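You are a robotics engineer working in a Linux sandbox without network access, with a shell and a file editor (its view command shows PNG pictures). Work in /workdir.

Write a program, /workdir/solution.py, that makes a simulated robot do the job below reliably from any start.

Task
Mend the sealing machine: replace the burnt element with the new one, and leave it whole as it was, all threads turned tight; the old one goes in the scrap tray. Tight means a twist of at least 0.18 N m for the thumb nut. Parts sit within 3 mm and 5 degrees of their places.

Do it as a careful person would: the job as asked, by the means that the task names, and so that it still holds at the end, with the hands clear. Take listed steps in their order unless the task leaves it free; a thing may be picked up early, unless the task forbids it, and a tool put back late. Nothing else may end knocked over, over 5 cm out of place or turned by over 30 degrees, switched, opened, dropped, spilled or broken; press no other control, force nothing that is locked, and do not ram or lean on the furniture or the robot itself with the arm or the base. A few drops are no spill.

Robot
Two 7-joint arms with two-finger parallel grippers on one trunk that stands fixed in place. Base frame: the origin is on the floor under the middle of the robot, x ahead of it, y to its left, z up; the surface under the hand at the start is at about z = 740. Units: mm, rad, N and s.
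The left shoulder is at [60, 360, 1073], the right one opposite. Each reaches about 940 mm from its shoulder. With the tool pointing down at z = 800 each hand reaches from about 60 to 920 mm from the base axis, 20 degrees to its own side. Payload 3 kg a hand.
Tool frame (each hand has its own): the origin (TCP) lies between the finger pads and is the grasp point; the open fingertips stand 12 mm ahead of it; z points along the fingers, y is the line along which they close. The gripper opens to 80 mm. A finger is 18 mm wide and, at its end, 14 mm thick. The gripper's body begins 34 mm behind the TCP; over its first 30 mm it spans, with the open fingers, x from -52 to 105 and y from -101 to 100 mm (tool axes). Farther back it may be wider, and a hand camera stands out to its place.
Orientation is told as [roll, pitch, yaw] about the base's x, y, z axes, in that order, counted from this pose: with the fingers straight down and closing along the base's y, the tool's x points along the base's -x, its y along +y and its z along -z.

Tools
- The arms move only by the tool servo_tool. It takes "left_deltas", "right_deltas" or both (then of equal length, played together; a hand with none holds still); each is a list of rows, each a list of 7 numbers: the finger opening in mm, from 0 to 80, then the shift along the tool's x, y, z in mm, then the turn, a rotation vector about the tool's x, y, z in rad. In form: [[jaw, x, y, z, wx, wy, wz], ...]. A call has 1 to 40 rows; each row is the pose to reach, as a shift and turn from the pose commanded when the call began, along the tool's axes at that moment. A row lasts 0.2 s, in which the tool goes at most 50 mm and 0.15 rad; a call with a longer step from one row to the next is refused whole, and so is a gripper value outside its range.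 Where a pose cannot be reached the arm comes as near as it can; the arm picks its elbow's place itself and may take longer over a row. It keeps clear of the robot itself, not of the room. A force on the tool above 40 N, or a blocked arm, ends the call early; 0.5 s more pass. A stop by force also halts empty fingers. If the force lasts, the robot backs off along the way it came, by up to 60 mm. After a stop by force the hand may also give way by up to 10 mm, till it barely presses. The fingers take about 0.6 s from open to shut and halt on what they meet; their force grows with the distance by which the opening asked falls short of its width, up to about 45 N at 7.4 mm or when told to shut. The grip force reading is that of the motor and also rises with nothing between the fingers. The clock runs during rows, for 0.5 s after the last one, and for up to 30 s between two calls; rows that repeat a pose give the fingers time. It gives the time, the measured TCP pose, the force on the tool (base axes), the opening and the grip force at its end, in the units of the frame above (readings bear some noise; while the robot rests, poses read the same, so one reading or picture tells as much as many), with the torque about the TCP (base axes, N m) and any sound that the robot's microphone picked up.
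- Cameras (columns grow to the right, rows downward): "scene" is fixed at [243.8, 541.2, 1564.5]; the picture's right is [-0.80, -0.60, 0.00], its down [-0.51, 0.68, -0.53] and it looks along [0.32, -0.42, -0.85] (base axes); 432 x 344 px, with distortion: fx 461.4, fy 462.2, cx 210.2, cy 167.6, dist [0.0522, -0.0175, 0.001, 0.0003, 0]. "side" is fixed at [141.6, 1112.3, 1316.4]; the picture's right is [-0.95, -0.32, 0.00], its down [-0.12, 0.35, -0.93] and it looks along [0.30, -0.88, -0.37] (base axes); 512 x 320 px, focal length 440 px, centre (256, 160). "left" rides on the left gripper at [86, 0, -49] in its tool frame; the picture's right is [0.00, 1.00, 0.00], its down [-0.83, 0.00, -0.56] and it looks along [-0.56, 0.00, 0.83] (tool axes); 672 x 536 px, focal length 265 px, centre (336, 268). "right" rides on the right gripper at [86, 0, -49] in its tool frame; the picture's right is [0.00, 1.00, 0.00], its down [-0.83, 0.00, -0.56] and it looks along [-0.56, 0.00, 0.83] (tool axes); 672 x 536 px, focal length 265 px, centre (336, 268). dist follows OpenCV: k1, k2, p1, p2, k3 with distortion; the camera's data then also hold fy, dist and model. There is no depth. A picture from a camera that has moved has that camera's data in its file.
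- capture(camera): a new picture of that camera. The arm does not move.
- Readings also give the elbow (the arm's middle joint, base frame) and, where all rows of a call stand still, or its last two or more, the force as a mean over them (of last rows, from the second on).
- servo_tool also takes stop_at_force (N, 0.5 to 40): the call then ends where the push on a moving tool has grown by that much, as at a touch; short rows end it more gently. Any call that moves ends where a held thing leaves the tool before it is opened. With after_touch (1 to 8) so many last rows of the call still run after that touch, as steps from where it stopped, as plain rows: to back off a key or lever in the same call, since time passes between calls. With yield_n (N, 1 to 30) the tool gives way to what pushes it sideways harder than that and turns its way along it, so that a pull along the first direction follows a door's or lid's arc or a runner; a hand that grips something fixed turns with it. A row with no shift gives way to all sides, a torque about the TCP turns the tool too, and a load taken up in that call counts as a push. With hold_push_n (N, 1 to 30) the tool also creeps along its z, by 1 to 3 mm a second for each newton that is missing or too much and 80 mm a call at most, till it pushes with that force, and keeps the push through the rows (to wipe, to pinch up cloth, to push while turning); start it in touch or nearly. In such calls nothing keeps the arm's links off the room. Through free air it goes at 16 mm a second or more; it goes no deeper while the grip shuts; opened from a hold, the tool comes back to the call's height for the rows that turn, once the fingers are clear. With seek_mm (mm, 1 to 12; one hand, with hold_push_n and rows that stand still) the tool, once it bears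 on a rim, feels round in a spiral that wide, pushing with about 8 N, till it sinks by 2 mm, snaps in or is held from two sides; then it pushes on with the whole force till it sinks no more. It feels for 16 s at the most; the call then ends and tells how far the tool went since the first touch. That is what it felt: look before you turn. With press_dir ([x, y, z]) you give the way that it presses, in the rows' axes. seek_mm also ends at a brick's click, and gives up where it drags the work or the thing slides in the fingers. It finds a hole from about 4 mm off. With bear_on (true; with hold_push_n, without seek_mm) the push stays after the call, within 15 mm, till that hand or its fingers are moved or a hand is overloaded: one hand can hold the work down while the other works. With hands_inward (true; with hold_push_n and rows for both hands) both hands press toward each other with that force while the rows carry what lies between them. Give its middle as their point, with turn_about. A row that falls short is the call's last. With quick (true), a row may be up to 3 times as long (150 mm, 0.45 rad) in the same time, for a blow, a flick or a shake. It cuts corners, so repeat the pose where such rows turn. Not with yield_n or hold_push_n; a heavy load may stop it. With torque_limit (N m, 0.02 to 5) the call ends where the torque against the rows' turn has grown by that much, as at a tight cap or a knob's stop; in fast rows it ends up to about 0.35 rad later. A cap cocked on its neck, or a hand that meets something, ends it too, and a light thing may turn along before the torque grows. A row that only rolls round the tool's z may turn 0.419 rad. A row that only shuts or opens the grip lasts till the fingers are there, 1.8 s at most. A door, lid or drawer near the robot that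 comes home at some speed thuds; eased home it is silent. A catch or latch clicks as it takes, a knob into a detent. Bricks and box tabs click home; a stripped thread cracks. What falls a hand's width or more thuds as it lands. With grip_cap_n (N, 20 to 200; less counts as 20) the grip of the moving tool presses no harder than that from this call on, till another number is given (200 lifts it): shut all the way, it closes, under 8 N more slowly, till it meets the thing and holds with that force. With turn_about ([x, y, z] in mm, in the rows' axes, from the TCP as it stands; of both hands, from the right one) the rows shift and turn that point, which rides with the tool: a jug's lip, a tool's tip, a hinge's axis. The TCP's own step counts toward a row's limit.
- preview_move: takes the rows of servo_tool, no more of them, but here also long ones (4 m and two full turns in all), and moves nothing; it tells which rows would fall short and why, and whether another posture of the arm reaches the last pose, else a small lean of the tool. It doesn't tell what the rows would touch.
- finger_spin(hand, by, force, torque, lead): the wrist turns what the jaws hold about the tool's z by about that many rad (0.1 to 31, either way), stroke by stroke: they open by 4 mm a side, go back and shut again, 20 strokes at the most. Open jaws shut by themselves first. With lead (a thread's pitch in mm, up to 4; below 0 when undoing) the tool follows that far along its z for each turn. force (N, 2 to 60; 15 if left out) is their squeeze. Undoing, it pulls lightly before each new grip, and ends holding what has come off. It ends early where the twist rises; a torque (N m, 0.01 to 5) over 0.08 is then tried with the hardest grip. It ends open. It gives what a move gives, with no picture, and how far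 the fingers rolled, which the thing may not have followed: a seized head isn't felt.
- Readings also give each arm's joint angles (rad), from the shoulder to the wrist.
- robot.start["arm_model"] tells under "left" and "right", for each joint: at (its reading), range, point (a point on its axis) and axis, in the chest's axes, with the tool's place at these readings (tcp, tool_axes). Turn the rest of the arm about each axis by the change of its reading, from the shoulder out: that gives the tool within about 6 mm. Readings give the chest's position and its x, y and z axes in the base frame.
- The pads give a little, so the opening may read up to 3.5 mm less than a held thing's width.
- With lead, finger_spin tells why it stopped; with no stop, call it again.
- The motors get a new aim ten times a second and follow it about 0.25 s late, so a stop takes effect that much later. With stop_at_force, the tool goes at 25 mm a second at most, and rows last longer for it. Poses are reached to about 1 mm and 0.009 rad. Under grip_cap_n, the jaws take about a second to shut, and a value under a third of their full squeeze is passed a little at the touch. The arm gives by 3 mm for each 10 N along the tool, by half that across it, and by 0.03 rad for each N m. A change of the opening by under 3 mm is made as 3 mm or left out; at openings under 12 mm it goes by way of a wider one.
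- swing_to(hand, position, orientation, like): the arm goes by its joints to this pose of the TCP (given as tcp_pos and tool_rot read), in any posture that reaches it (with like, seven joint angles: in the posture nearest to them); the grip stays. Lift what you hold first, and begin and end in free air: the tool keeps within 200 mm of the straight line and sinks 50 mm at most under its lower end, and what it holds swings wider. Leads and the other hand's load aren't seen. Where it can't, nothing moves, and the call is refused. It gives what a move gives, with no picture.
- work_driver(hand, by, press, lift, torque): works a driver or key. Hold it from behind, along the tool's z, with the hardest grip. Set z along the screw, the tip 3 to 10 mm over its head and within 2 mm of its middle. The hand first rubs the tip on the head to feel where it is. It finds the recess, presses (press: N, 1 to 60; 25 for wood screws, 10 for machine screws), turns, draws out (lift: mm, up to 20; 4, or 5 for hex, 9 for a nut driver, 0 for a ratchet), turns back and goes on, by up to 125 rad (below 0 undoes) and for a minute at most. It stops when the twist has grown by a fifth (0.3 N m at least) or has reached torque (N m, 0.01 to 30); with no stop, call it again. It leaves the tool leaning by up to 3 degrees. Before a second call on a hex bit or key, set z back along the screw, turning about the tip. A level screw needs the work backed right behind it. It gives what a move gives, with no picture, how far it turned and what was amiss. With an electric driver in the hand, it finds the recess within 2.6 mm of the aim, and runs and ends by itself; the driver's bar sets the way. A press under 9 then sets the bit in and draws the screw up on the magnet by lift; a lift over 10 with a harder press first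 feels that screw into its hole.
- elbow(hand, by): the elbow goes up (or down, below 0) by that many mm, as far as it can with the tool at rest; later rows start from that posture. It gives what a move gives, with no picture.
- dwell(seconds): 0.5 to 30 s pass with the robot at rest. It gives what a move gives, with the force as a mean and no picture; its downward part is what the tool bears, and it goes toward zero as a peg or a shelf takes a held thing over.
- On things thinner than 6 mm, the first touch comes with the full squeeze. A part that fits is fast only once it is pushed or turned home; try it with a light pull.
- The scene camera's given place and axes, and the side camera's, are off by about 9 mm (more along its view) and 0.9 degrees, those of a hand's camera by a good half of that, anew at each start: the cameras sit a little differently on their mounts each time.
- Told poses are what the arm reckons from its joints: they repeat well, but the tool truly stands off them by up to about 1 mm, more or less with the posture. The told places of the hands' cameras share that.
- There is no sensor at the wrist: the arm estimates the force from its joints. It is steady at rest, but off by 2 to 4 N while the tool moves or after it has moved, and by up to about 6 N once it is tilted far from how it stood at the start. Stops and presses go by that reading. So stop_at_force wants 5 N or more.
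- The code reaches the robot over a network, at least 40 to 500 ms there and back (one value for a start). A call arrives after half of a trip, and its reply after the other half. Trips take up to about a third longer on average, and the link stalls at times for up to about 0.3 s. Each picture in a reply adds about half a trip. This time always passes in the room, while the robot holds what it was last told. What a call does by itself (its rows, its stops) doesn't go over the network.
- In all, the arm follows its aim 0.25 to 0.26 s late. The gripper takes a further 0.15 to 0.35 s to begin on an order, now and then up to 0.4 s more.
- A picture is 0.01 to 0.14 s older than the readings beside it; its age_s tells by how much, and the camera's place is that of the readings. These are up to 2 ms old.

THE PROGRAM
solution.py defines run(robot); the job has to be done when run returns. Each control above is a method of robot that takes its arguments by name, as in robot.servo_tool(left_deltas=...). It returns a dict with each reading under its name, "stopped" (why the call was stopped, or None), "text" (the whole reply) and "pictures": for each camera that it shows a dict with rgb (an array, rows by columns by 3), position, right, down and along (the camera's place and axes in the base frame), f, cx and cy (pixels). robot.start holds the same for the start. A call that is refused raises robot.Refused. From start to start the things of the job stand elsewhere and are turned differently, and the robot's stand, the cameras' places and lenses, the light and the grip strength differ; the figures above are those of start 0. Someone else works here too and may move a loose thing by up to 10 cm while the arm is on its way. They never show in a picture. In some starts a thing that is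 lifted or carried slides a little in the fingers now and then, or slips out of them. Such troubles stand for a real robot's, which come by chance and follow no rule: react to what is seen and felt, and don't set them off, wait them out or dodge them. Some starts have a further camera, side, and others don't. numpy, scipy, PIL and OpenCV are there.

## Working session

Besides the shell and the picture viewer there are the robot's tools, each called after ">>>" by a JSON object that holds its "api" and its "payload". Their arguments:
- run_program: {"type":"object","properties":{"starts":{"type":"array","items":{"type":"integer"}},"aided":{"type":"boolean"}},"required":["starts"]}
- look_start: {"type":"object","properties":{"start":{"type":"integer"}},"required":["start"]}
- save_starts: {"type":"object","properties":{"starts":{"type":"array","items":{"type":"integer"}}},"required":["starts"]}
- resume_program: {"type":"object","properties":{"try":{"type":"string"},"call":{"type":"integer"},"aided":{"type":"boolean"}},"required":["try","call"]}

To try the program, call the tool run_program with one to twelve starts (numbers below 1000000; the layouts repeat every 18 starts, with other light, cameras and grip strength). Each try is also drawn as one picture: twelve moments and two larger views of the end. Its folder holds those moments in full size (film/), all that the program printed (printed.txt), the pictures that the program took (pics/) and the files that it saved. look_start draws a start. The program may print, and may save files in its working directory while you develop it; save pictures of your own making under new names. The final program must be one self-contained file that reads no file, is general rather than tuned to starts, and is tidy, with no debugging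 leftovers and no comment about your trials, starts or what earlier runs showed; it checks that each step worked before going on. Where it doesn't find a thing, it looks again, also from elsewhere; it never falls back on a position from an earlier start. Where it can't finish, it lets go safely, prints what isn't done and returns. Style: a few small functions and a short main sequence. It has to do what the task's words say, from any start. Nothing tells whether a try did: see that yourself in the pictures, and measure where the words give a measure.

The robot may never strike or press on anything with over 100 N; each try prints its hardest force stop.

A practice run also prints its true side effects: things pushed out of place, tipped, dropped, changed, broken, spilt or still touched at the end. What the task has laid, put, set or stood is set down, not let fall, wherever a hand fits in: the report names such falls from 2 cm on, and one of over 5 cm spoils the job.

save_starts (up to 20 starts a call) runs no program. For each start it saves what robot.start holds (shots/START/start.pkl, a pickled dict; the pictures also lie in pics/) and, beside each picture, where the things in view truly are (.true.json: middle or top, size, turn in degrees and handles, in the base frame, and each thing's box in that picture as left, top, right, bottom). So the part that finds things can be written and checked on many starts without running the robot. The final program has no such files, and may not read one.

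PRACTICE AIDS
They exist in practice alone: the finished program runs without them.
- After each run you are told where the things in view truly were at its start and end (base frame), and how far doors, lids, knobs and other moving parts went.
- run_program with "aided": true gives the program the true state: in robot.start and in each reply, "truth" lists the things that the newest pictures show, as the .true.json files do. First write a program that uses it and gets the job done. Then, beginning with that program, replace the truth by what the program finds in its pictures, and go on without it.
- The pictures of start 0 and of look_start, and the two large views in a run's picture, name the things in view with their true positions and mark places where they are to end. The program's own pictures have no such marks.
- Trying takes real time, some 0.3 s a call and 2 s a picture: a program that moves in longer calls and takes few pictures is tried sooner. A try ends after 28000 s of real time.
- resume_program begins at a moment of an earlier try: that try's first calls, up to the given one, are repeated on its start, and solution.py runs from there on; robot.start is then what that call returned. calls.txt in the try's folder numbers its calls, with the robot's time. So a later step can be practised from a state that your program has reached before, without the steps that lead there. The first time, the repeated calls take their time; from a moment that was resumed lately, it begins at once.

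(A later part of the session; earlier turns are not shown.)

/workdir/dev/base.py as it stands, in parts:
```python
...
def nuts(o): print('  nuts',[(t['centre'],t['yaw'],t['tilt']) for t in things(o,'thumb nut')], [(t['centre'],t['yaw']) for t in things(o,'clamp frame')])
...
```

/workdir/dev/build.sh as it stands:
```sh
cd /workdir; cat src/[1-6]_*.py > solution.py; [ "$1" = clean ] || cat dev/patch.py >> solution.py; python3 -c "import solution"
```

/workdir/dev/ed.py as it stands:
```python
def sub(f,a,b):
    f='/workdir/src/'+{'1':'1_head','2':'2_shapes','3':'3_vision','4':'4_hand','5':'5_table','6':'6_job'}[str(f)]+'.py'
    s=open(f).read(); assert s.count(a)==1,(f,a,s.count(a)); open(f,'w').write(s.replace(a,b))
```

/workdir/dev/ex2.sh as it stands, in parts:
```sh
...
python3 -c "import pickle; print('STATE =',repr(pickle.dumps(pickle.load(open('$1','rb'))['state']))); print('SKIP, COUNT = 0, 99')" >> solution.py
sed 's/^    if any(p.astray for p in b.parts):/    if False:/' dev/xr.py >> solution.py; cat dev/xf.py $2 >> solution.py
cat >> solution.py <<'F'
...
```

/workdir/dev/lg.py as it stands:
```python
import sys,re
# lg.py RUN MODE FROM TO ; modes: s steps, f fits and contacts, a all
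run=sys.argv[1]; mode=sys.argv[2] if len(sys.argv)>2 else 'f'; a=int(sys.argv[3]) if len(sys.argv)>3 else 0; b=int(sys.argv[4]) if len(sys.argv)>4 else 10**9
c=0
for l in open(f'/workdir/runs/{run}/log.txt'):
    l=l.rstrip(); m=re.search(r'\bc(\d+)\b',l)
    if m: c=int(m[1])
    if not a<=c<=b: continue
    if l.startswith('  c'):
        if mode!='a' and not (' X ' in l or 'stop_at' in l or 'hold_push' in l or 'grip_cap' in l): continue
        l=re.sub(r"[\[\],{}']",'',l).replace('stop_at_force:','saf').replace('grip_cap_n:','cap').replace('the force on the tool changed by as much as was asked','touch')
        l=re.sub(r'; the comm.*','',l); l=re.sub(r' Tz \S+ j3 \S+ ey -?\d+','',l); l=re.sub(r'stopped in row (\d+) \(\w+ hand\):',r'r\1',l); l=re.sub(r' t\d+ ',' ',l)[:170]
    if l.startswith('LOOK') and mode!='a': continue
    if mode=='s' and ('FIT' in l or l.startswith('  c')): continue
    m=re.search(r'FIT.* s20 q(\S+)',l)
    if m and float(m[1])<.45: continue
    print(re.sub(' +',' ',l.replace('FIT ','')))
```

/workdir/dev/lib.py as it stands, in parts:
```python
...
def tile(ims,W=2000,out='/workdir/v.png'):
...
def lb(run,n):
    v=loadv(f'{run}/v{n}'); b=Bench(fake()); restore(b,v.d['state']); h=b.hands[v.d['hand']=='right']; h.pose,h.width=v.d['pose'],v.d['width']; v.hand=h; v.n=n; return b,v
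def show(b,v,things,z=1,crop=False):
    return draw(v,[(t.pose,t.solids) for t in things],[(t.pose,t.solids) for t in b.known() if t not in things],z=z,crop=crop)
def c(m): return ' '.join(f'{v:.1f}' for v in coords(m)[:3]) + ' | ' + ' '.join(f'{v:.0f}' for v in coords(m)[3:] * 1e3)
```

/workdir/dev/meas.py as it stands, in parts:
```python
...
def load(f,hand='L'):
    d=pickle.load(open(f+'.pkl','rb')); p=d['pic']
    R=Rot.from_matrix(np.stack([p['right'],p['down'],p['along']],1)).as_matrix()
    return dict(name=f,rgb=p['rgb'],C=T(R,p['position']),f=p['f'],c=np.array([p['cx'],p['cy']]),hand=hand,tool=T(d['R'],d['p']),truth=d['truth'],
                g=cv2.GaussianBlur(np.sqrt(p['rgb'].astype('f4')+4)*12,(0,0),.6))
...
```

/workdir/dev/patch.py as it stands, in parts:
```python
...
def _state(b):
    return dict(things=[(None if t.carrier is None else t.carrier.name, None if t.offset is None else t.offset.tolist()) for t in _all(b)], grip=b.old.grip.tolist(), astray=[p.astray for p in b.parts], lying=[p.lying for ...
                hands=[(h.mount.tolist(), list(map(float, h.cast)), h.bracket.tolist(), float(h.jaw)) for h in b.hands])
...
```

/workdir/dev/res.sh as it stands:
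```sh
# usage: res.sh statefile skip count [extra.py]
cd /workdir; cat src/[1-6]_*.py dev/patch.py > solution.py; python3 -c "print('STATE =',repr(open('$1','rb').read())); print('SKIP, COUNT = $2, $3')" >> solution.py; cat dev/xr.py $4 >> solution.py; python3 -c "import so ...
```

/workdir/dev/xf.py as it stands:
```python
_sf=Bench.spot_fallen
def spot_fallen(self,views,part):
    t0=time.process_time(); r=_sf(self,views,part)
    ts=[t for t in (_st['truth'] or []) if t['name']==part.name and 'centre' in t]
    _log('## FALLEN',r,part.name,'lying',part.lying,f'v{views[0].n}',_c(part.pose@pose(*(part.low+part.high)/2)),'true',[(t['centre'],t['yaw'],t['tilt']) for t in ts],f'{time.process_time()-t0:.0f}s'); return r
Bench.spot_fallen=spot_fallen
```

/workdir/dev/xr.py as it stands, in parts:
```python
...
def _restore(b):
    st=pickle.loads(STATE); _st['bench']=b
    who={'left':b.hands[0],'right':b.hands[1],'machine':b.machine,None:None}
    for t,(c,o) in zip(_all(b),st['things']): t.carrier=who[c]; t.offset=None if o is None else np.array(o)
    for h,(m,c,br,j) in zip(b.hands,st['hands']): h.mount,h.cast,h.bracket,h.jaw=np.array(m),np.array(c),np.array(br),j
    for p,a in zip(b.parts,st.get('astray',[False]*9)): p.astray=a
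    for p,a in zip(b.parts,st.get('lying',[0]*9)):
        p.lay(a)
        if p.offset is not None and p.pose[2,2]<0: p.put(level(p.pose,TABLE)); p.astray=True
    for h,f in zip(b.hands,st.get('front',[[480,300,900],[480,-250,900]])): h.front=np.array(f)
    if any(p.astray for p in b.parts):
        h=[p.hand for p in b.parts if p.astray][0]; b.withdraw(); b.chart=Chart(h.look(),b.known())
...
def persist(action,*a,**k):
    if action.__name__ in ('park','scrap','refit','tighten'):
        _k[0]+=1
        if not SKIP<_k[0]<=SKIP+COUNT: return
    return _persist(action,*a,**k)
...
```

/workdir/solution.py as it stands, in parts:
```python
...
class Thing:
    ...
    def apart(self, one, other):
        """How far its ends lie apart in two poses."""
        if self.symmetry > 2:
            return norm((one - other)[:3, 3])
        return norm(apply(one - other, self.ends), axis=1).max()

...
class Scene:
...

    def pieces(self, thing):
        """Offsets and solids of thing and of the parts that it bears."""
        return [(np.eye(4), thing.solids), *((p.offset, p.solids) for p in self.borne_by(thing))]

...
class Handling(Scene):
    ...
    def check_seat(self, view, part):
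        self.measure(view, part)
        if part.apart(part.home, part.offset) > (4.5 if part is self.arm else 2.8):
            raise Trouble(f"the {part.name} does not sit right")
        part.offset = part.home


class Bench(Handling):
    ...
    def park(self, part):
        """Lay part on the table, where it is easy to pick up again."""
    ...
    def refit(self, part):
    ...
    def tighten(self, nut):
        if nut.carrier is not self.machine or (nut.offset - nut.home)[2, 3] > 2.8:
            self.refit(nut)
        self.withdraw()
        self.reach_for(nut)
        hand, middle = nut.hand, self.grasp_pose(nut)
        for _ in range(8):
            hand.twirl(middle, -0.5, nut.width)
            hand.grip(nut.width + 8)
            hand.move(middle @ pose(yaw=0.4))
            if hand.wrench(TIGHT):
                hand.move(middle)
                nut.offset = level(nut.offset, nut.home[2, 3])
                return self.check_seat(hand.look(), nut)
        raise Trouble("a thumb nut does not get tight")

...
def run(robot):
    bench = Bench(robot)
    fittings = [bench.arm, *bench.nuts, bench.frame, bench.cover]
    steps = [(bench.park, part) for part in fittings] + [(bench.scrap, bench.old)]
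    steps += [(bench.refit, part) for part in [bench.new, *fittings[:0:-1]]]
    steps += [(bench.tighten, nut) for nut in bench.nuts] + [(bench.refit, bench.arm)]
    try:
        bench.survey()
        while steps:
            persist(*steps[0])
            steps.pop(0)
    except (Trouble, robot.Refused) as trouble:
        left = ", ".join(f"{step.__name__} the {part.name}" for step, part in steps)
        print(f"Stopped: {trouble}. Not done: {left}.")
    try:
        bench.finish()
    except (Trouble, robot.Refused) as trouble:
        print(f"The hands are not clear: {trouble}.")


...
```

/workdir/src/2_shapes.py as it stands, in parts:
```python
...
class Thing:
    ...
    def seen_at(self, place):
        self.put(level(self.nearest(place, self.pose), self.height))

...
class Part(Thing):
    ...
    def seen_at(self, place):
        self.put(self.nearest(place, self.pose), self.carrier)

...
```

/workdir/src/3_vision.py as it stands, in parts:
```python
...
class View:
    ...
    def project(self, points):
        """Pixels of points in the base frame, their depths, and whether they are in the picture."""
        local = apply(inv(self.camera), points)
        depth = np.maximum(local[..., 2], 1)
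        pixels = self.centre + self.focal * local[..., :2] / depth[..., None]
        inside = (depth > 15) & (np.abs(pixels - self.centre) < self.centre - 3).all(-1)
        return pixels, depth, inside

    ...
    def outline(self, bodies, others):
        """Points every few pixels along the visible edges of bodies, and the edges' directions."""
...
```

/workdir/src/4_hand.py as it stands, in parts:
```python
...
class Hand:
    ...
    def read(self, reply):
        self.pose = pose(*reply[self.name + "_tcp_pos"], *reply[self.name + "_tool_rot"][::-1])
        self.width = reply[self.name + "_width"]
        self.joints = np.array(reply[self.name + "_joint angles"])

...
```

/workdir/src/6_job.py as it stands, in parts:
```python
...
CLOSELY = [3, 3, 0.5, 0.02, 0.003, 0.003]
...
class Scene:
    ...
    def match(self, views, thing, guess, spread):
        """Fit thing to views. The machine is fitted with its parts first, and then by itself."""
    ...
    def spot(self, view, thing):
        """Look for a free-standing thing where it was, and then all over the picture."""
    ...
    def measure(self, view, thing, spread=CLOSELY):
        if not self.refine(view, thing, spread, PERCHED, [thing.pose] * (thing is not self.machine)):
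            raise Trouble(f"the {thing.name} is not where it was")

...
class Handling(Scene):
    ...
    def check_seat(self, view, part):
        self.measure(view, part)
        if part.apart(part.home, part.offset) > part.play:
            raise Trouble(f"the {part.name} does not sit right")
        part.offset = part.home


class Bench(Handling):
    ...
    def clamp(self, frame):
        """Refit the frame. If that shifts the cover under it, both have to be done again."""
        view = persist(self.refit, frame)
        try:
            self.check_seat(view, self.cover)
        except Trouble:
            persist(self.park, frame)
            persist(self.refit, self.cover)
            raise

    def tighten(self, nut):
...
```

```bash
cd /workdir; cat > /tmp/a.py <<'EOF'
exec(open('/workdir/dev/lib.py').read())
ims=[]
for run,n in (('037_start46',87),('037_start46',35)):
    b,v=lb(run,n); b.spot(v,b.machine); b.measure(v,b.machine); b.measure(v,b.frame)
    for k in range(4):
        p,q=b.match([v],b.cover,b.cover.pose,CLOSELY); print(c(inv(b.machine.pose)@p),q)
    b.cover.seen_at(p)
    im=show(b,v,[b.cover],z=4,crop=True); ims.append(im)
    pts=v.project(v.outline([(b.cover.pose,b.cover.solids)],[])[0])[0]
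tile(ims)
for n in range(78,110):
    try: d=pickle.load(open(f'/workdir/runs/037_start46/v{n}.pkl','rb'))
    except: break
    print(n,[t['centre'][:2] for k in ('sealing machine','new element','tape cover','clamp frame') for t in d['truth'] if t['name']==k and 'centre' in t])
EOF
python3 /tmp/a.py
```

```text
-2.2 0.2 -0.2 | 2 -0 0 0.8285060580076962
-2.0 0.2 -0.2 | 2 -0 0 0.8197814586028094
-2.0 0.2 -0.2 | 2 -0 0 0.8083019394212667
-2.2 0.2 -0.2 | 2 -0 0 0.7995301346926955
0.2 0.1 -0.1 | 2 -0 0 0.8925840371501345
0.2 0.1 -0.1 | 2 -0 0 0.8876347371218494
0.2 0.1 -0.1 | 2 -0 0 0.8790267593430898
0.2 0.1 -0.1 | 2 -0 0 0.887586324668863
78 [[665.0, 33.0], [675.0, 51.0], [674.0, 51.0], [487.0, 530.0]]
79 [[665.0, 33.0], [675.0, 51.0], [674.0, 52.0], [487.0, 530.0]]
80 [[665.0, 33.0], [675.0, 51.0], [674.0, 52.0], [487.0, 530.0]]
81 [[665.0, 33.0], [675.0, 51.0], [674.0, 52.0], [487.0, 530.0]]
82 [[665.0, 33.0], [675.0, 51.0], [674.0, 52.0], [487.0, 530.0]]
83 [[665.0, 33.0], [675.0, 51.0], [674.0, 52.0], [487.0, 530.0]]
84 [[665.0, 33.0], [675.0, 51.0], [674.0, 52.0], [487.0, 530.0]]
85 [[665.0, 33.0], [675.0, 51.0], [674.0, 52.0], [674.0, 51.0]]
86 [[665.0, 33.0], [675.0, 51.0], [674.0, 52.0], [675.0, 52.0]]
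87 [[664.0, 33.0], [674.0, 51.0], [675.0, 54.0], [674.0, 52.0]]
88 [[664.0, 33.0], [674.0, 51.0], [675.0, 54.0], [674.0, 52.0]]
89 [[664.0, 33.0], [674.0, 51.0], [675.0, 54.0], [674.0, 52.0]]
90 [[664.0, 33.0], [674.0, 51.0], [675.0, 54.0], [674.0, 52.0]]
91 [[664.0, 33.0], [674.0, 51.0], [675.0, 54.0], [674.0, 52.0]]
92 [[664.0, 33.0], [674.0, 51.0], [675.0, 54.0], [674.0, 52.0]]
93 [[664.0, 33.0], [674.0, 51.0], [675.0, 54.0], [674.0, 52.0]]
94 [[664.0, 33.0], [674.0, 51.0], [675.0, 54.0], [674.0, 52.0]]
95 [[664.0, 33.0], [674.0, 52.0], [675.0, 55.0], [673.0, 53.0]]
96 [[664.0, 33.0], [674.0, 52.0], [675.0, 55.0], [673.0, 53.0]]
97 [[664.0, 33.0], [674.0, 52.0], [675.0, 55.0], [673.0, 53.0]]
98 [[664.0, 33.0], [674.0, 52.0], [675.0, 55.0], [673.0, 53.0]]
99 [[664.0, 33.0], [674.0, 52.0], [675.0, 55.0], [673.0, 53.0]]
100 [[664.0, 33.0], [674.0, 52.0], [675.0, 55.0], [673.0, 53.0]]
101 [[664.0, 33.0], [674.0, 52.0], [675.0, 55.0], [673.0, 53.0]]
102 [[664.0, 33.0], [674.0, 52.0], [675.0, 55.0], [673.0, 53.0]]
103 [[664.0, 33.0], [674.0, 51.0], [675.0, 54.0], [673.0, 52.0]]
104 [[664.0, 33.0], [674.0, 51.0], [675.0, 54.0], [673.0, 52.0]]
105 [[664.0, 33.0], [674.0, 51.0], [675.0, 54.0], [673.0, 52.0]]
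106 [[664.0, 33.0], [674.0, 51.0], [675.0, 54.0], [673.0, 52.0]]
107 [[664.0, 33.0], [674.0, 51.0], [675.0, 54.0], [674.0, 52.0]]
108 [[664.0, 33.0], [674.0, 51.0], [675.0, 54.0], [674.0, 52.0]]
109 [[664.0, 33.0], [674.0, 51.0], [675.0, 54.0], [674.0, 52.0]]
```

```bash
cd /workdir; python3 - <<'EOF'
exec(open('dev/ed.py').read())
sub(6,'''        """Refit the frame. If that shifts the cover under it, both have to be done again."""
        view = persist(self.refit, frame)
        try:
            self.check_seat(view, self.cover)
        except Trouble:
            persist(self.park, frame)
            persist(self.refit, self.cover)
            raise
''','''        """Refit the frame. If that has shifted the cover under it, begin again with the cover."""
        if not self.seated(self.cover):
            self.park(frame)
            self.refit(self.cover)
        self.check_seat(self.refit(frame), self.cover)
''')
sub(6,'''        if part.apart(part.home, part.offset) > part.play:
''','''        if not self.seated(part):
''')
sub(6,'''    def pieces(self, thing):
''','''    def seated(self, part):
        return part.carrier is self.machine and part.apart(part.home, part.offset) < part.play

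    def pieces(self, thing):
''')
sub(6,'''        if nut.carrier is not self.machine or (nut.offset - nut.home)[2, 3] > 2.8:
''','''        if not self.seated(nut):
''')
sub(6,'''    fittings = [bench.arm, *bench.nuts, bench.frame, bench.cover]
    steps = [(bench.park, part) for part in fittings] + [(bench.scrap, bench.old)]
    steps += [(bench.refit, part) for part in [bench.new, *fittings[:0:-1]]]
    steps += [(bench.tighten, nut) for nut in bench.nuts] + [(bench.refit, bench.arm)]
''','''    steps = [(bench.park, part) for part in (bench.arm, *bench.nuts, bench.frame, bench.cover)]
    steps += [(bench.scrap, bench.old), (bench.refit, bench.new), (bench.refit, bench.cover)]
    steps += [(bench.clamp, bench.frame)] + [(bench.refit, nut) for nut in bench.nuts[::-1]]
    steps += [(bench.tighten, nut) for nut in bench.nuts] + [(bench.refit, bench.arm)]
''')
s=open('dev/xr.py').read()
s=s.replace("('park','scrap','refit','tighten')","('park','scrap','refit','tighten','clamp')")
s=s.replace("h.mount,h.cast,h.bracket,h.jaw=np.array(m),np.array(c),np.array(br),j","h.mount,h.cast,h.bracket,h.jaw=np.array(m),np.array(c),np.array(br),j")
open('dev/xr.py','w').write(s)
EOF
sh dev/build.sh && cat dev/xf.py >> solution.py
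```

```text
(no output)
```

```bash
cd /workdir; python3 - <<'EOF'
s=open('dev/xr.py').read()
s=s.replace("    for p,a in zip(b.parts,st.get('astray'","    for h in b.hands:\n        if 'v2' not in st and abs(h.bracket[0,3]+86)<2: h.bracket[:2,3]=-86,0\n    for p,a in zip(b.parts,st.get('astray'",1)
open('dev/xr.py','w').write(s)
s=open('dev/patch.py').read()
s=s.replace("    return dict(things=[","    return dict(v2=1, things=[")
open('dev/patch.py','w').write(s)
EOF
sh dev/res.sh runs/037_start47/s398.pkl 7 3 dev/xf.py && echo ok
```

```text
ok
```

>>> {"api": "resume_program", "payload": {"try": "037_start47", "call": 398, "aided": true}}

```text
start 47: the program ran to its end; ended at 2023 s after 383 calls; force stops 0; side effects: none; picture: runs/045_start47/film.png
truly, at the start (base frame, mm): sealing machine middle [478.0, 46.0, 795.0], turned -101.0 degrees; new element middle [500.0, 321.0, 760.0], turned 10.0 degrees; tape cover middle [488.0, 65.0, 804.0], turned -101.0 degrees; clamp frame middle [488.0, 65.0, 805.0], turned -101.0 degrees; press arm middle [485.0, 52.0, 834.0], turned -101.0 degrees; thumb nut middle [509.0, 180.0, 809.0], turned -101.0 degrees; thumb nut middle [466.0, -50.0, 809.0], turned -101.0 degrees; burnt element middle [488.0, 65.0, 802.0], turned -101.0 degrees; scrap tray top [515.0, -300.0, 744.0], turned 72.0 degrees; scrap tray middle [515.0, -300.0, 752.0], turned -108.0 degrees; spares rest middle [500.0, 321.0, 748.0], turned -80.0 degrees; leaflet middle [834.0, -22.0, 873.0], turned -90.0 degrees
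truly, at the end (base frame, mm): sealing machine middle [477.0, 47.0, 795.0], turned -101.0 degrees; new element middle [487.0, 66.0, 802.0], turned -101.0 degrees; tape cover middle [487.0, 65.0, 804.0], turned 79.0 degrees; clamp frame middle [487.0, 65.0, 805.0], turned -101.0 degrees; press arm middle [750.0, -396.0, 763.0], turned -143.0 degrees; thumb nut middle [509.0, 181.0, 809.0], turned -116.0 degrees; thumb nut middle [444.0, -411.0, 746.0], turned -1.0 degrees; burnt element middle [518.0, -302.0, 748.0], turned 162.0 degrees; scrap tray top [515.0, -300.0, 744.0], turned 72.0 degrees; spares rest middle [500.0, 321.0, 748.0], turned -80.0 degrees; scrap tray middle [515.0, -300.0, 752.0], turned -108.0 degrees
Trying again: the left hand did not get through.
Trying again: the left hand did not get through.
Trying again: a part slipped out of the left hand.
Trying again: a part slipped out of the left hand.
```

```bash
cd /workdir; python3 dev/lg.py 045_start47 s | cut -c1-170 | head -90
```

```text
== refit tape cover c4 t1026 cpu1
== park tape cover c4 t1026 cpu1
== look_round tape cover c5 t1026 cpu1
## FALLEN True tape cover lying 2 v3 702.1 269.0 746.2 | 1224 0 7 true [] 7s
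 -> look_round None 702.0 269.0 740.0 | 1224 0 7
== take tape cover c16 t1048 cpu9
== retrieve tape cover c16 t1048 cpu9
 -> retrieve left -0.1 0.5 -11.6 | 2 -12 -105
 -> take left -0.1 0.5 -11.6 | 2 -12 -105
== set_down tape cover c25 t1078 cpu14
 -> set_down None 653.5 251.9 740.0 | 3027 0 0
== turn_over tape cover c43 t1123 cpu16
!! TROUBLE turn_over the left hand did not get through
 -> turn_over None 653.2 252.4 740.8 | 3025 -1 -1
!! TROUBLE park the left hand did not get through
 -> park None 653.2 252.4 740.8 | 3025 -1 -1
!! TROUBLE refit the left hand did not get through
 -> refit None 653.2 252.4 740.8 | 3025 -1 -1
== refit tape cover c47 t1138 cpu16
== park tape cover c47 t1138 cpu16
== look_round tape cover c51 t1145 cpu17
## FALLEN True tape cover lying 2 v11 654.7 251.8 747.4 | 3026 -1 -6 true [([654.0, 251.0, 746.0], 173.0, 180)] 97s
 -> look_round None 654.7 251.8 741.2 | 3026 -1 -6
== take tape cover c63 t1166 cpu114
== retrieve tape cover c63 t1166 cpu114
 -> retrieve left -1.1 -0.7 -17.3 | 2 -16 -0
 -> take left -1.1 -0.7 -17.3 | 2 -16 -0
== set_down tape cover c74 t1223 cpu119
 -> set_down None 651.9 249.9 740.0 | -67 0 0
== turn_over tape cover c87 t1255 cpu123
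!! TROUBLE turn_over the left hand did not get through
 -> turn_over None 652.8 249.8 740.1 | -69 -0 -0
!! TROUBLE park the left hand did not get through
 -> park None 652.8 249.8 740.1 | -69 -0 -0
!! TROUBLE refit the left hand did not get through
 -> refit None 652.8 249.8 740.1 | -69 -0 -0
== refit tape cover c89 t1261 cpu123
== park tape cover c89 t1261 cpu123
== look_round tape cover c93 t1268 cpu123
## FALLEN True tape cover lying 2 v19 652.7 249.6 747.4 | -67 3 3 true [([653.0, 249.0, 746.0], 176.0, 180)] 8s
 -> look_round None 652.7 249.7 741.2 | -67 3 3
== take tape cover c104 t1289 cpu132
== retrieve tape cover c104 t1289 cpu132
 -> retrieve left -0.6 0.1 -16.2 | -2 -6 -1
 -> take left -0.6 0.1 -16.2 | -2 -6 -1
== set_down tape cover c115 t1324 cpu137
 -> set_down None 657.6 226.8 740.0 | 1544 0 0
== turn_over tape cover c134 t1368 cpu140
!! TROUBLE turn_over a part slipped out of the left hand
 -> turn_over None 658.2 226.2 740.5 | 1549 1 -1
!! TROUBLE park a part slipped out of the left hand
 -> park None 658.2 226.2 740.5 | 1549 1 -1
!! TROUBLE refit a part slipped out of the left hand
 -> refit None 658.2 226.2 740.5 | 1549 1 -1
== refit tape cover c152 t1421 cpu140
== park tape cover c152 t1421 cpu140
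== look_round tape cover c159 t1438 cpu140
## FALLEN True tape cover lying 2 v27 699.6 251.8 747.2 | 1715 -0 4 true [([700.0, 252.0, 746.0], 98.0, 180)] 8s
 -> look_round None 699.6 251.8 741.0 | 1715 -0 4
== take tape cover c171 t1459 cpu149
== retrieve tape cover c171 t1459 cpu149
 -> retrieve left -0.2 -0.4 -18.0 | -1 2 2
 -> take left -0.2 -0.4 -18.0 | -1 2 2
== set_down tape cover c182 t1499 cpu154
 -> set_down None 658.3 228.4 740.0 | 1665 0 0
== turn_over tape cover c196 t1540 cpu159
!! TROUBLE turn_over a part slipped out of the left hand
 -> turn_over None 657.9 227.9 740.1 | 1663 -0 -0
!! TROUBLE park a part slipped out of the left hand
 -> park None 657.9 227.9 740.1 | 1663 -0 -0
!! TROUBLE refit a part slipped out of the left hand
 -> refit None 657.9 227.9 740.1 | 1663 -0 -0
== refit tape cover c213 t1591 cpu160
== park tape cover c213 t1591 cpu160
== look_round tape cover c220 t1607 cpu160
## FALLEN True tape cover lying 0 v35 663.2 230.8 747.7 | 1486 1 -3 true [([664.0, 230.0, 746.0], 85.0, 0)] 8s
 -> look_round None 663.2 230.8 741.5 | 1486 1 -3
== take tape cover c231 t1628 cpu169
== retrieve tape cover c231 t1628 cpu169
 -> retrieve left 59.3 0.2 -17.0 | 1 -1 -1
 -> take left 59.3 0.2 -17.0 | 1 -1 -1
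== set_down tape cover c242 t1666 cpu171
 -> set_down None 661.1 270.8 740.0 | -2145 0 0
 -> park None 660.4 270.3 739.9 | -2144 0 0
== take tape cover c262 t1709 cpu173
 -> take left 0.0 -0.0 -15.8 | -0 0 0
== set_down tape cover c275 t1737 cpu174
 -> set_down machine 0.0 0.0 0.0 | 0 0 0
 -> refit machine 0.0 0.0 0.0 | 0 0 0
== refit clamp frame c286 t1758 cpu175
```

```bash
cd /workdir; python3 dev/lg.py 045_start47 a 43 48 | cut -c1-200; grep -A6 "== turn_over" runs/045_start47/log.txt | grep " X " | cut -c1-420 | head; python3 dev/lg.py 045_start47 a 134 153 | cut -c1-170;  python3 dev/lg.py 045_start47 a 196 214 | cut -c1-170
```

```text
LOOK v9 c43 left 653.5 252.2 900.3 | 3026 5 0
 v9 tape cover s3 q0.59 at 653.2 252.4 740.1 | 3025 -0 -0 d 0.3 -0.4 0.1 | -2 -0 -0
 v9 tape cover s20 q0.59 at 653.2 252.4 740.7 | 3025 -1 -1 d -2.2 -0.6 0.7 | -25 -1 -1
 v9 tape cover s20 q0.58 at 653.2 252.4 740.7 | 3025 -1 -1 d 28.0 -0.8 0.7 | -25 -1 -1
 v9 tape cover s20 q0.59 at 653.2 252.4 740.7 | 3025 -1 -1 d -32.3 -0.3 0.7 | -25 -1 -1
 v9 tape cover s20 q0.59 at 653.2 252.4 740.8 | 3025 -1 -1 d -0.0 0.0 0.7 | 0 -1 -1
 v9 tape cover s3 q0.58 at 653.2 252.4 740.8 | 3025 -1 -1 d -0.0 -0.0 0.0 | -0 0 -0
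 v9 tape cover s4 q0.59 at 653.3 252.4 741.0 | 3025 1 -4 d -0.0 -0.0 0.3 | -0 1 -3
== turn_over tape cover c43 t1123 cpu16
 c44 l n7 457.6 300.1 900.2 3.026 0.005 0.0 w 47.0 F 1.2 2.2 0.3
 c45 l n26 458.7 299.7 899.9 -0.119 0.553 0.0 w 47.0 F 0.6 1.7 -0.8
 c46 l n9 734.2 243.3 899.7 -0.111 0.551 0.001 w 47.0 F 1.0 2.4 -1.3
 c47 l n3 734.2 243.3 899.6 -0.111 0.551 0.001 w 55.0 F 1.0 2.4 -1.2
!! TROUBLE turn_over the left hand did not get through
 -> turn_over None 653.2 252.4 740.8 | 3025 -1 -1
!! TROUBLE park the left hand did not get through
 -> park None 653.2 252.4 740.8 | 3025 -1 -1
!! TROUBLE refit the left hand did not get through
 -> refit None 653.2 252.4 740.8 | 3025 -1 -1
== refit tape cover c47 t1138 cpu16
== park tape cover c47 t1138 cpu16
 c48 l n9 458.5 300.9 900.3 -0.112 0.55 0.002 w 55.0 F 0.4 1.8 -0.7
  c202 t1562 l n25 {'stop_at_force': 8} [663.7, 167.3, 759.6] [-1.477, 0.546, 0.009] w 55.0 F [-0.3, 3.8, -0.1] Tz -0.1 j3 -0.091 ey 226 X stopped in row 23 (left hand): the force on the tool changed by as much as was asked; the commanded pose now lies on the row's line, as far along as the tool got
LOOK v25 c134 left 658.0 226.5 900.2 | 1550 4 -0
 v25 tape cover s3 q0.54 at 658.2 226.3 740.1 | 1548 -0 -0 d -0.5 -0.7 0.1 | 5 -0 -0
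 v25 tape cover s20 q0.54 at 658.2 226.2 740.5 | 1549 1 -1 d -1.7 -1.2 0.5 | -1 1 -1
 v25 tape cover s20 q0.54 at 658.2 226.2 740.5 | 1549 1 -1 d 28.2 -0.6 0.5 | -1 1 -1
 v25 tape cover s20 q0.54 at 658.2 226.3 740.5 | 1549 1 -1 d -31.8 1.2 0.5 | -1 1 -1
 v25 tape cover s20 q0.54 at 658.2 226.2 740.5 | 1549 1 -1 d -0.1 0.0 0.4 | 0 1 -1
 v25 tape cover s3 q0.55 at 658.2 226.2 740.5 | 1549 1 -1 d 0.0 -0.0 0.0 | -0 0 -0
 v25 tape cover s4 q0.57 at 658.5 226.8 737.8 | 1551 -28 0 d 0.5 -0.3 -2.7 | 2 -29 1
== turn_over tape cover c134 t1368 cpu140
 c135 l n7 457.9 301.5 900.4 1.543 0.0 0.0 w 47.4 F 1.8 1.6 0.2
 c136 l n26 457.4 299.8 899.3 -1.592 0.553 0.0 w 47.4 F 1.5 2.9 -0.3
 c137 l n8 656.6 141.6 901.1 -1.594 0.548 -0.004 w 47.4 F 0.2 3.2 -0.4
 c138 l n3 656.5 134.0 879.7 -1.589 0.55 0.006 w 55.0 F 0.8 3.5 -0.4
 c139 l n6 655.8 134.4 812.4 -1.601 0.548 -0.003 w 55.0 F 1.6 3.1 0.4
 c140 l n25 saf 8 657.2 167.7 755.8 -1.592 0.548 -0.005 w 55.0 F 0.9 2.6 0.2
 c141 l n2 cap 20 657.3 167.9 755.9 -1.587 0.55 0.002 w 37.4 F 0.8 2.7 0.1
 c142 l n7 saf 20 656.9 167.8 799.5 -1.587 0.55 0.002 w 37.4 F 1.4 3.5 -1.5
 c143 l n12 saf 20 656.7 168.3 894.6 -1.595 0.55 0.003 w 37.4 F 1.3 2.9 0.2
 c144 l n16 saf 20 657.3 168.0 893.2 -1.571 -1.297 -0.025 w 37.4 F 2.0 1.5 -2.6
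 c145 l n3 saf 20 657.1 168.7 884.6 -1.613 -1.302 0.019 w 37.4 F 2.6 2.0 -2.3
 c146 l n6 saf 20 656.9 204.2 880.5 -1.58 -1.304 -0.014 w 37.4 F 2.1 1.5 -1.1
 c147 l n6 saf 20 659.0 238.0 871.7 -1.6 -1.293 0.008 w 37.4 F 2.8 0.5 -0.5
 c148 l n6 saf 20 659.5 269.3 858.9 -1.591 -1.295 0.004 w 37.4 F 0.8 4.3 7.0
 c149 l n5 saf 20 658.7 287.4 834.5 -1.592 -0.96 -0.002 w 37.8 F 1.8 2.2 2.7
 c150 l n5 saf 20 659.7 302.4 811.2 -1.595 -0.644 -0.003 w 35.8 F 1.0 1.3 1.0
 c151 l n5 saf 20 659.3 306.5 801.3 -1.592 -0.525 -0.006 w 22.4 F 2.2 1.6 0.6 X r2 the held thing left the tool
!! TROUBLE turn_over a part slipped out of the left hand
 -> turn_over None 658.2 226.2 740.5 | 1549 1 -1
!! TROUBLE park a part slipped out of the left hand
 -> park None 658.2 226.2 740.5 | 1549 1 -1
!! TROUBLE refit a part slipped out of the left hand
 -> refit None 658.2 226.2 740.5 | 1549 1 -1
== refit tape cover c152 t1421 cpu140
== park tape cover c152 t1421 cpu140
 c153 l n9 659.4 306.2 900.0 -1.592 -0.525 -0.004 w 0.0 F 1.4 1.8 -1.0
LOOK v33 c196 left 658.2 227.9 899.8 | 1663 0 -3
 v33 tape cover s3 q0.60 at 657.9 228.0 740.1 | 1664 -0 -0 d -0.4 0.5 0.1 | -1 -0 -0
 v33 tape cover s20 q0.59 at 657.9 227.9 740.4 | 1663 1 -1 d -3.2 -0.6 0.4 | 13 1 -1
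 v33 tape cover s20 q0.59 at 657.9 227.9 740.4 | 1664 1 -1 d 27.0 -0.0 0.4 | 14 1 -1
 v33 tape cover s20 q0.59 at 657.9 227.9 740.5 | 1663 1 -1 d -0.1 -0.0 0.4 | -0 1 -1
 v33 tape cover s3 q0.59 at 657.9 227.9 740.1 | 1663 -0 -0 d -0.0 -0.0 0.1 | -0 -0 -0
 v33 tape cover s4 q0.56 at 658.1 228.6 737.2 | 1667 -33 3 d 0.6 -0.3 -2.8 | 3 -33 3
== turn_over tape cover c196 t1540 cpu159
 c197 l n7 457.7 300.1 902.2 1.665 -0.004 0.002 w 47.0 F 0.2 2.1 0.6
 c198 l n26 458.1 299.7 899.6 -1.475 0.548 0.004 w 47.0 F 1.3 2.8 0.0
 c199 l n8 665.8 144.1 899.0 -1.482 0.55 -0.009 w 47.0 F -0.6 4.3 -0.2
 c200 l n3 666.4 135.7 880.0 -1.477 0.552 0.001 w 55.0 F 0.4 3.9 0.1
 c201 l n6 666.6 135.7 812.1 -1.477 0.552 0.003 w 55.0 F 1.2 2.9 -0.5
 c202 l n25 saf 8 663.7 167.3 759.6 -1.477 0.546 0.009 w 55.0 F -0.3 3.8 -0.1 X r23 touch
 c203 l n2 cap 20 663.8 167.2 759.8 -1.48 0.545 0.0 w 37.4 F -0.2 3.4 0.1
 c204 l n7 saf 20 662.8 170.1 800.3 -1.482 0.553 -0.002 w 37.4 F 2.0 1.6 -0.5
 c205 l n12 saf 20 662.9 170.4 893.8 -1.473 0.552 0.0 w 37.4 F 0.8 2.8 -2.0
 c206 l n16 saf 20 663.9 169.8 894.7 -1.484 -1.3 0.0 w 37.4 F 3.0 -0.8 -1.7
 c207 l n4 saf 20 662.9 170.4 883.4 -1.482 -1.307 0.007 w 37.4 F 2.3 1.0 -0.3
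 c208 l n6 saf 20 660.1 206.1 880.9 -1.477 -1.299 0.002 w 37.4 F 2.5 1.3 -1.8
 c209 l n6 saf 20 656.5 239.9 872.2 -1.48 -1.298 -0.003 w 37.4 F 0.6 1.3 1.2
 c210 l n6 saf 20 654.8 270.2 858.9 -1.473 -1.291 -0.005 w 37.4 F 0.6 5.1 5.4
 c211 l n6 saf 20 652.0 289.0 834.3 -1.485 -0.96 0.007 w 37.1 F 3.1 1.2 0.1
 c212 l n5 saf 20 651.0 296.4 822.9 -1.482 -0.803 0.003 w 24.6 F 1.8 1.8 -0.8 X r2 the held thing left the tool
!! TROUBLE turn_over a part slipped out of the left hand
 -> turn_over None 657.9 227.9 740.1 | 1663 -0 -0
!! TROUBLE park a part slipped out of the left hand
 -> park None 657.9 227.9 740.1 | 1663 -0 -0
!! TROUBLE refit a part slipped out of the left hand
 -> refit None 657.9 227.9 740.1 | 1663 -0 -0
== refit tape cover c213 t1591 cpu160
== park tape cover c213 t1591 cpu160
 c214 l n8 650.9 296.3 900.3 -1.48 -0.802 0.003 w 0.0 F 0.6 2.1 -0.5
```

```bash
cd /workdir; sh dev/build.sh && cat dev/xf.py >> solution.py && python3 -c "import solution" && echo built
```

```text
built
```

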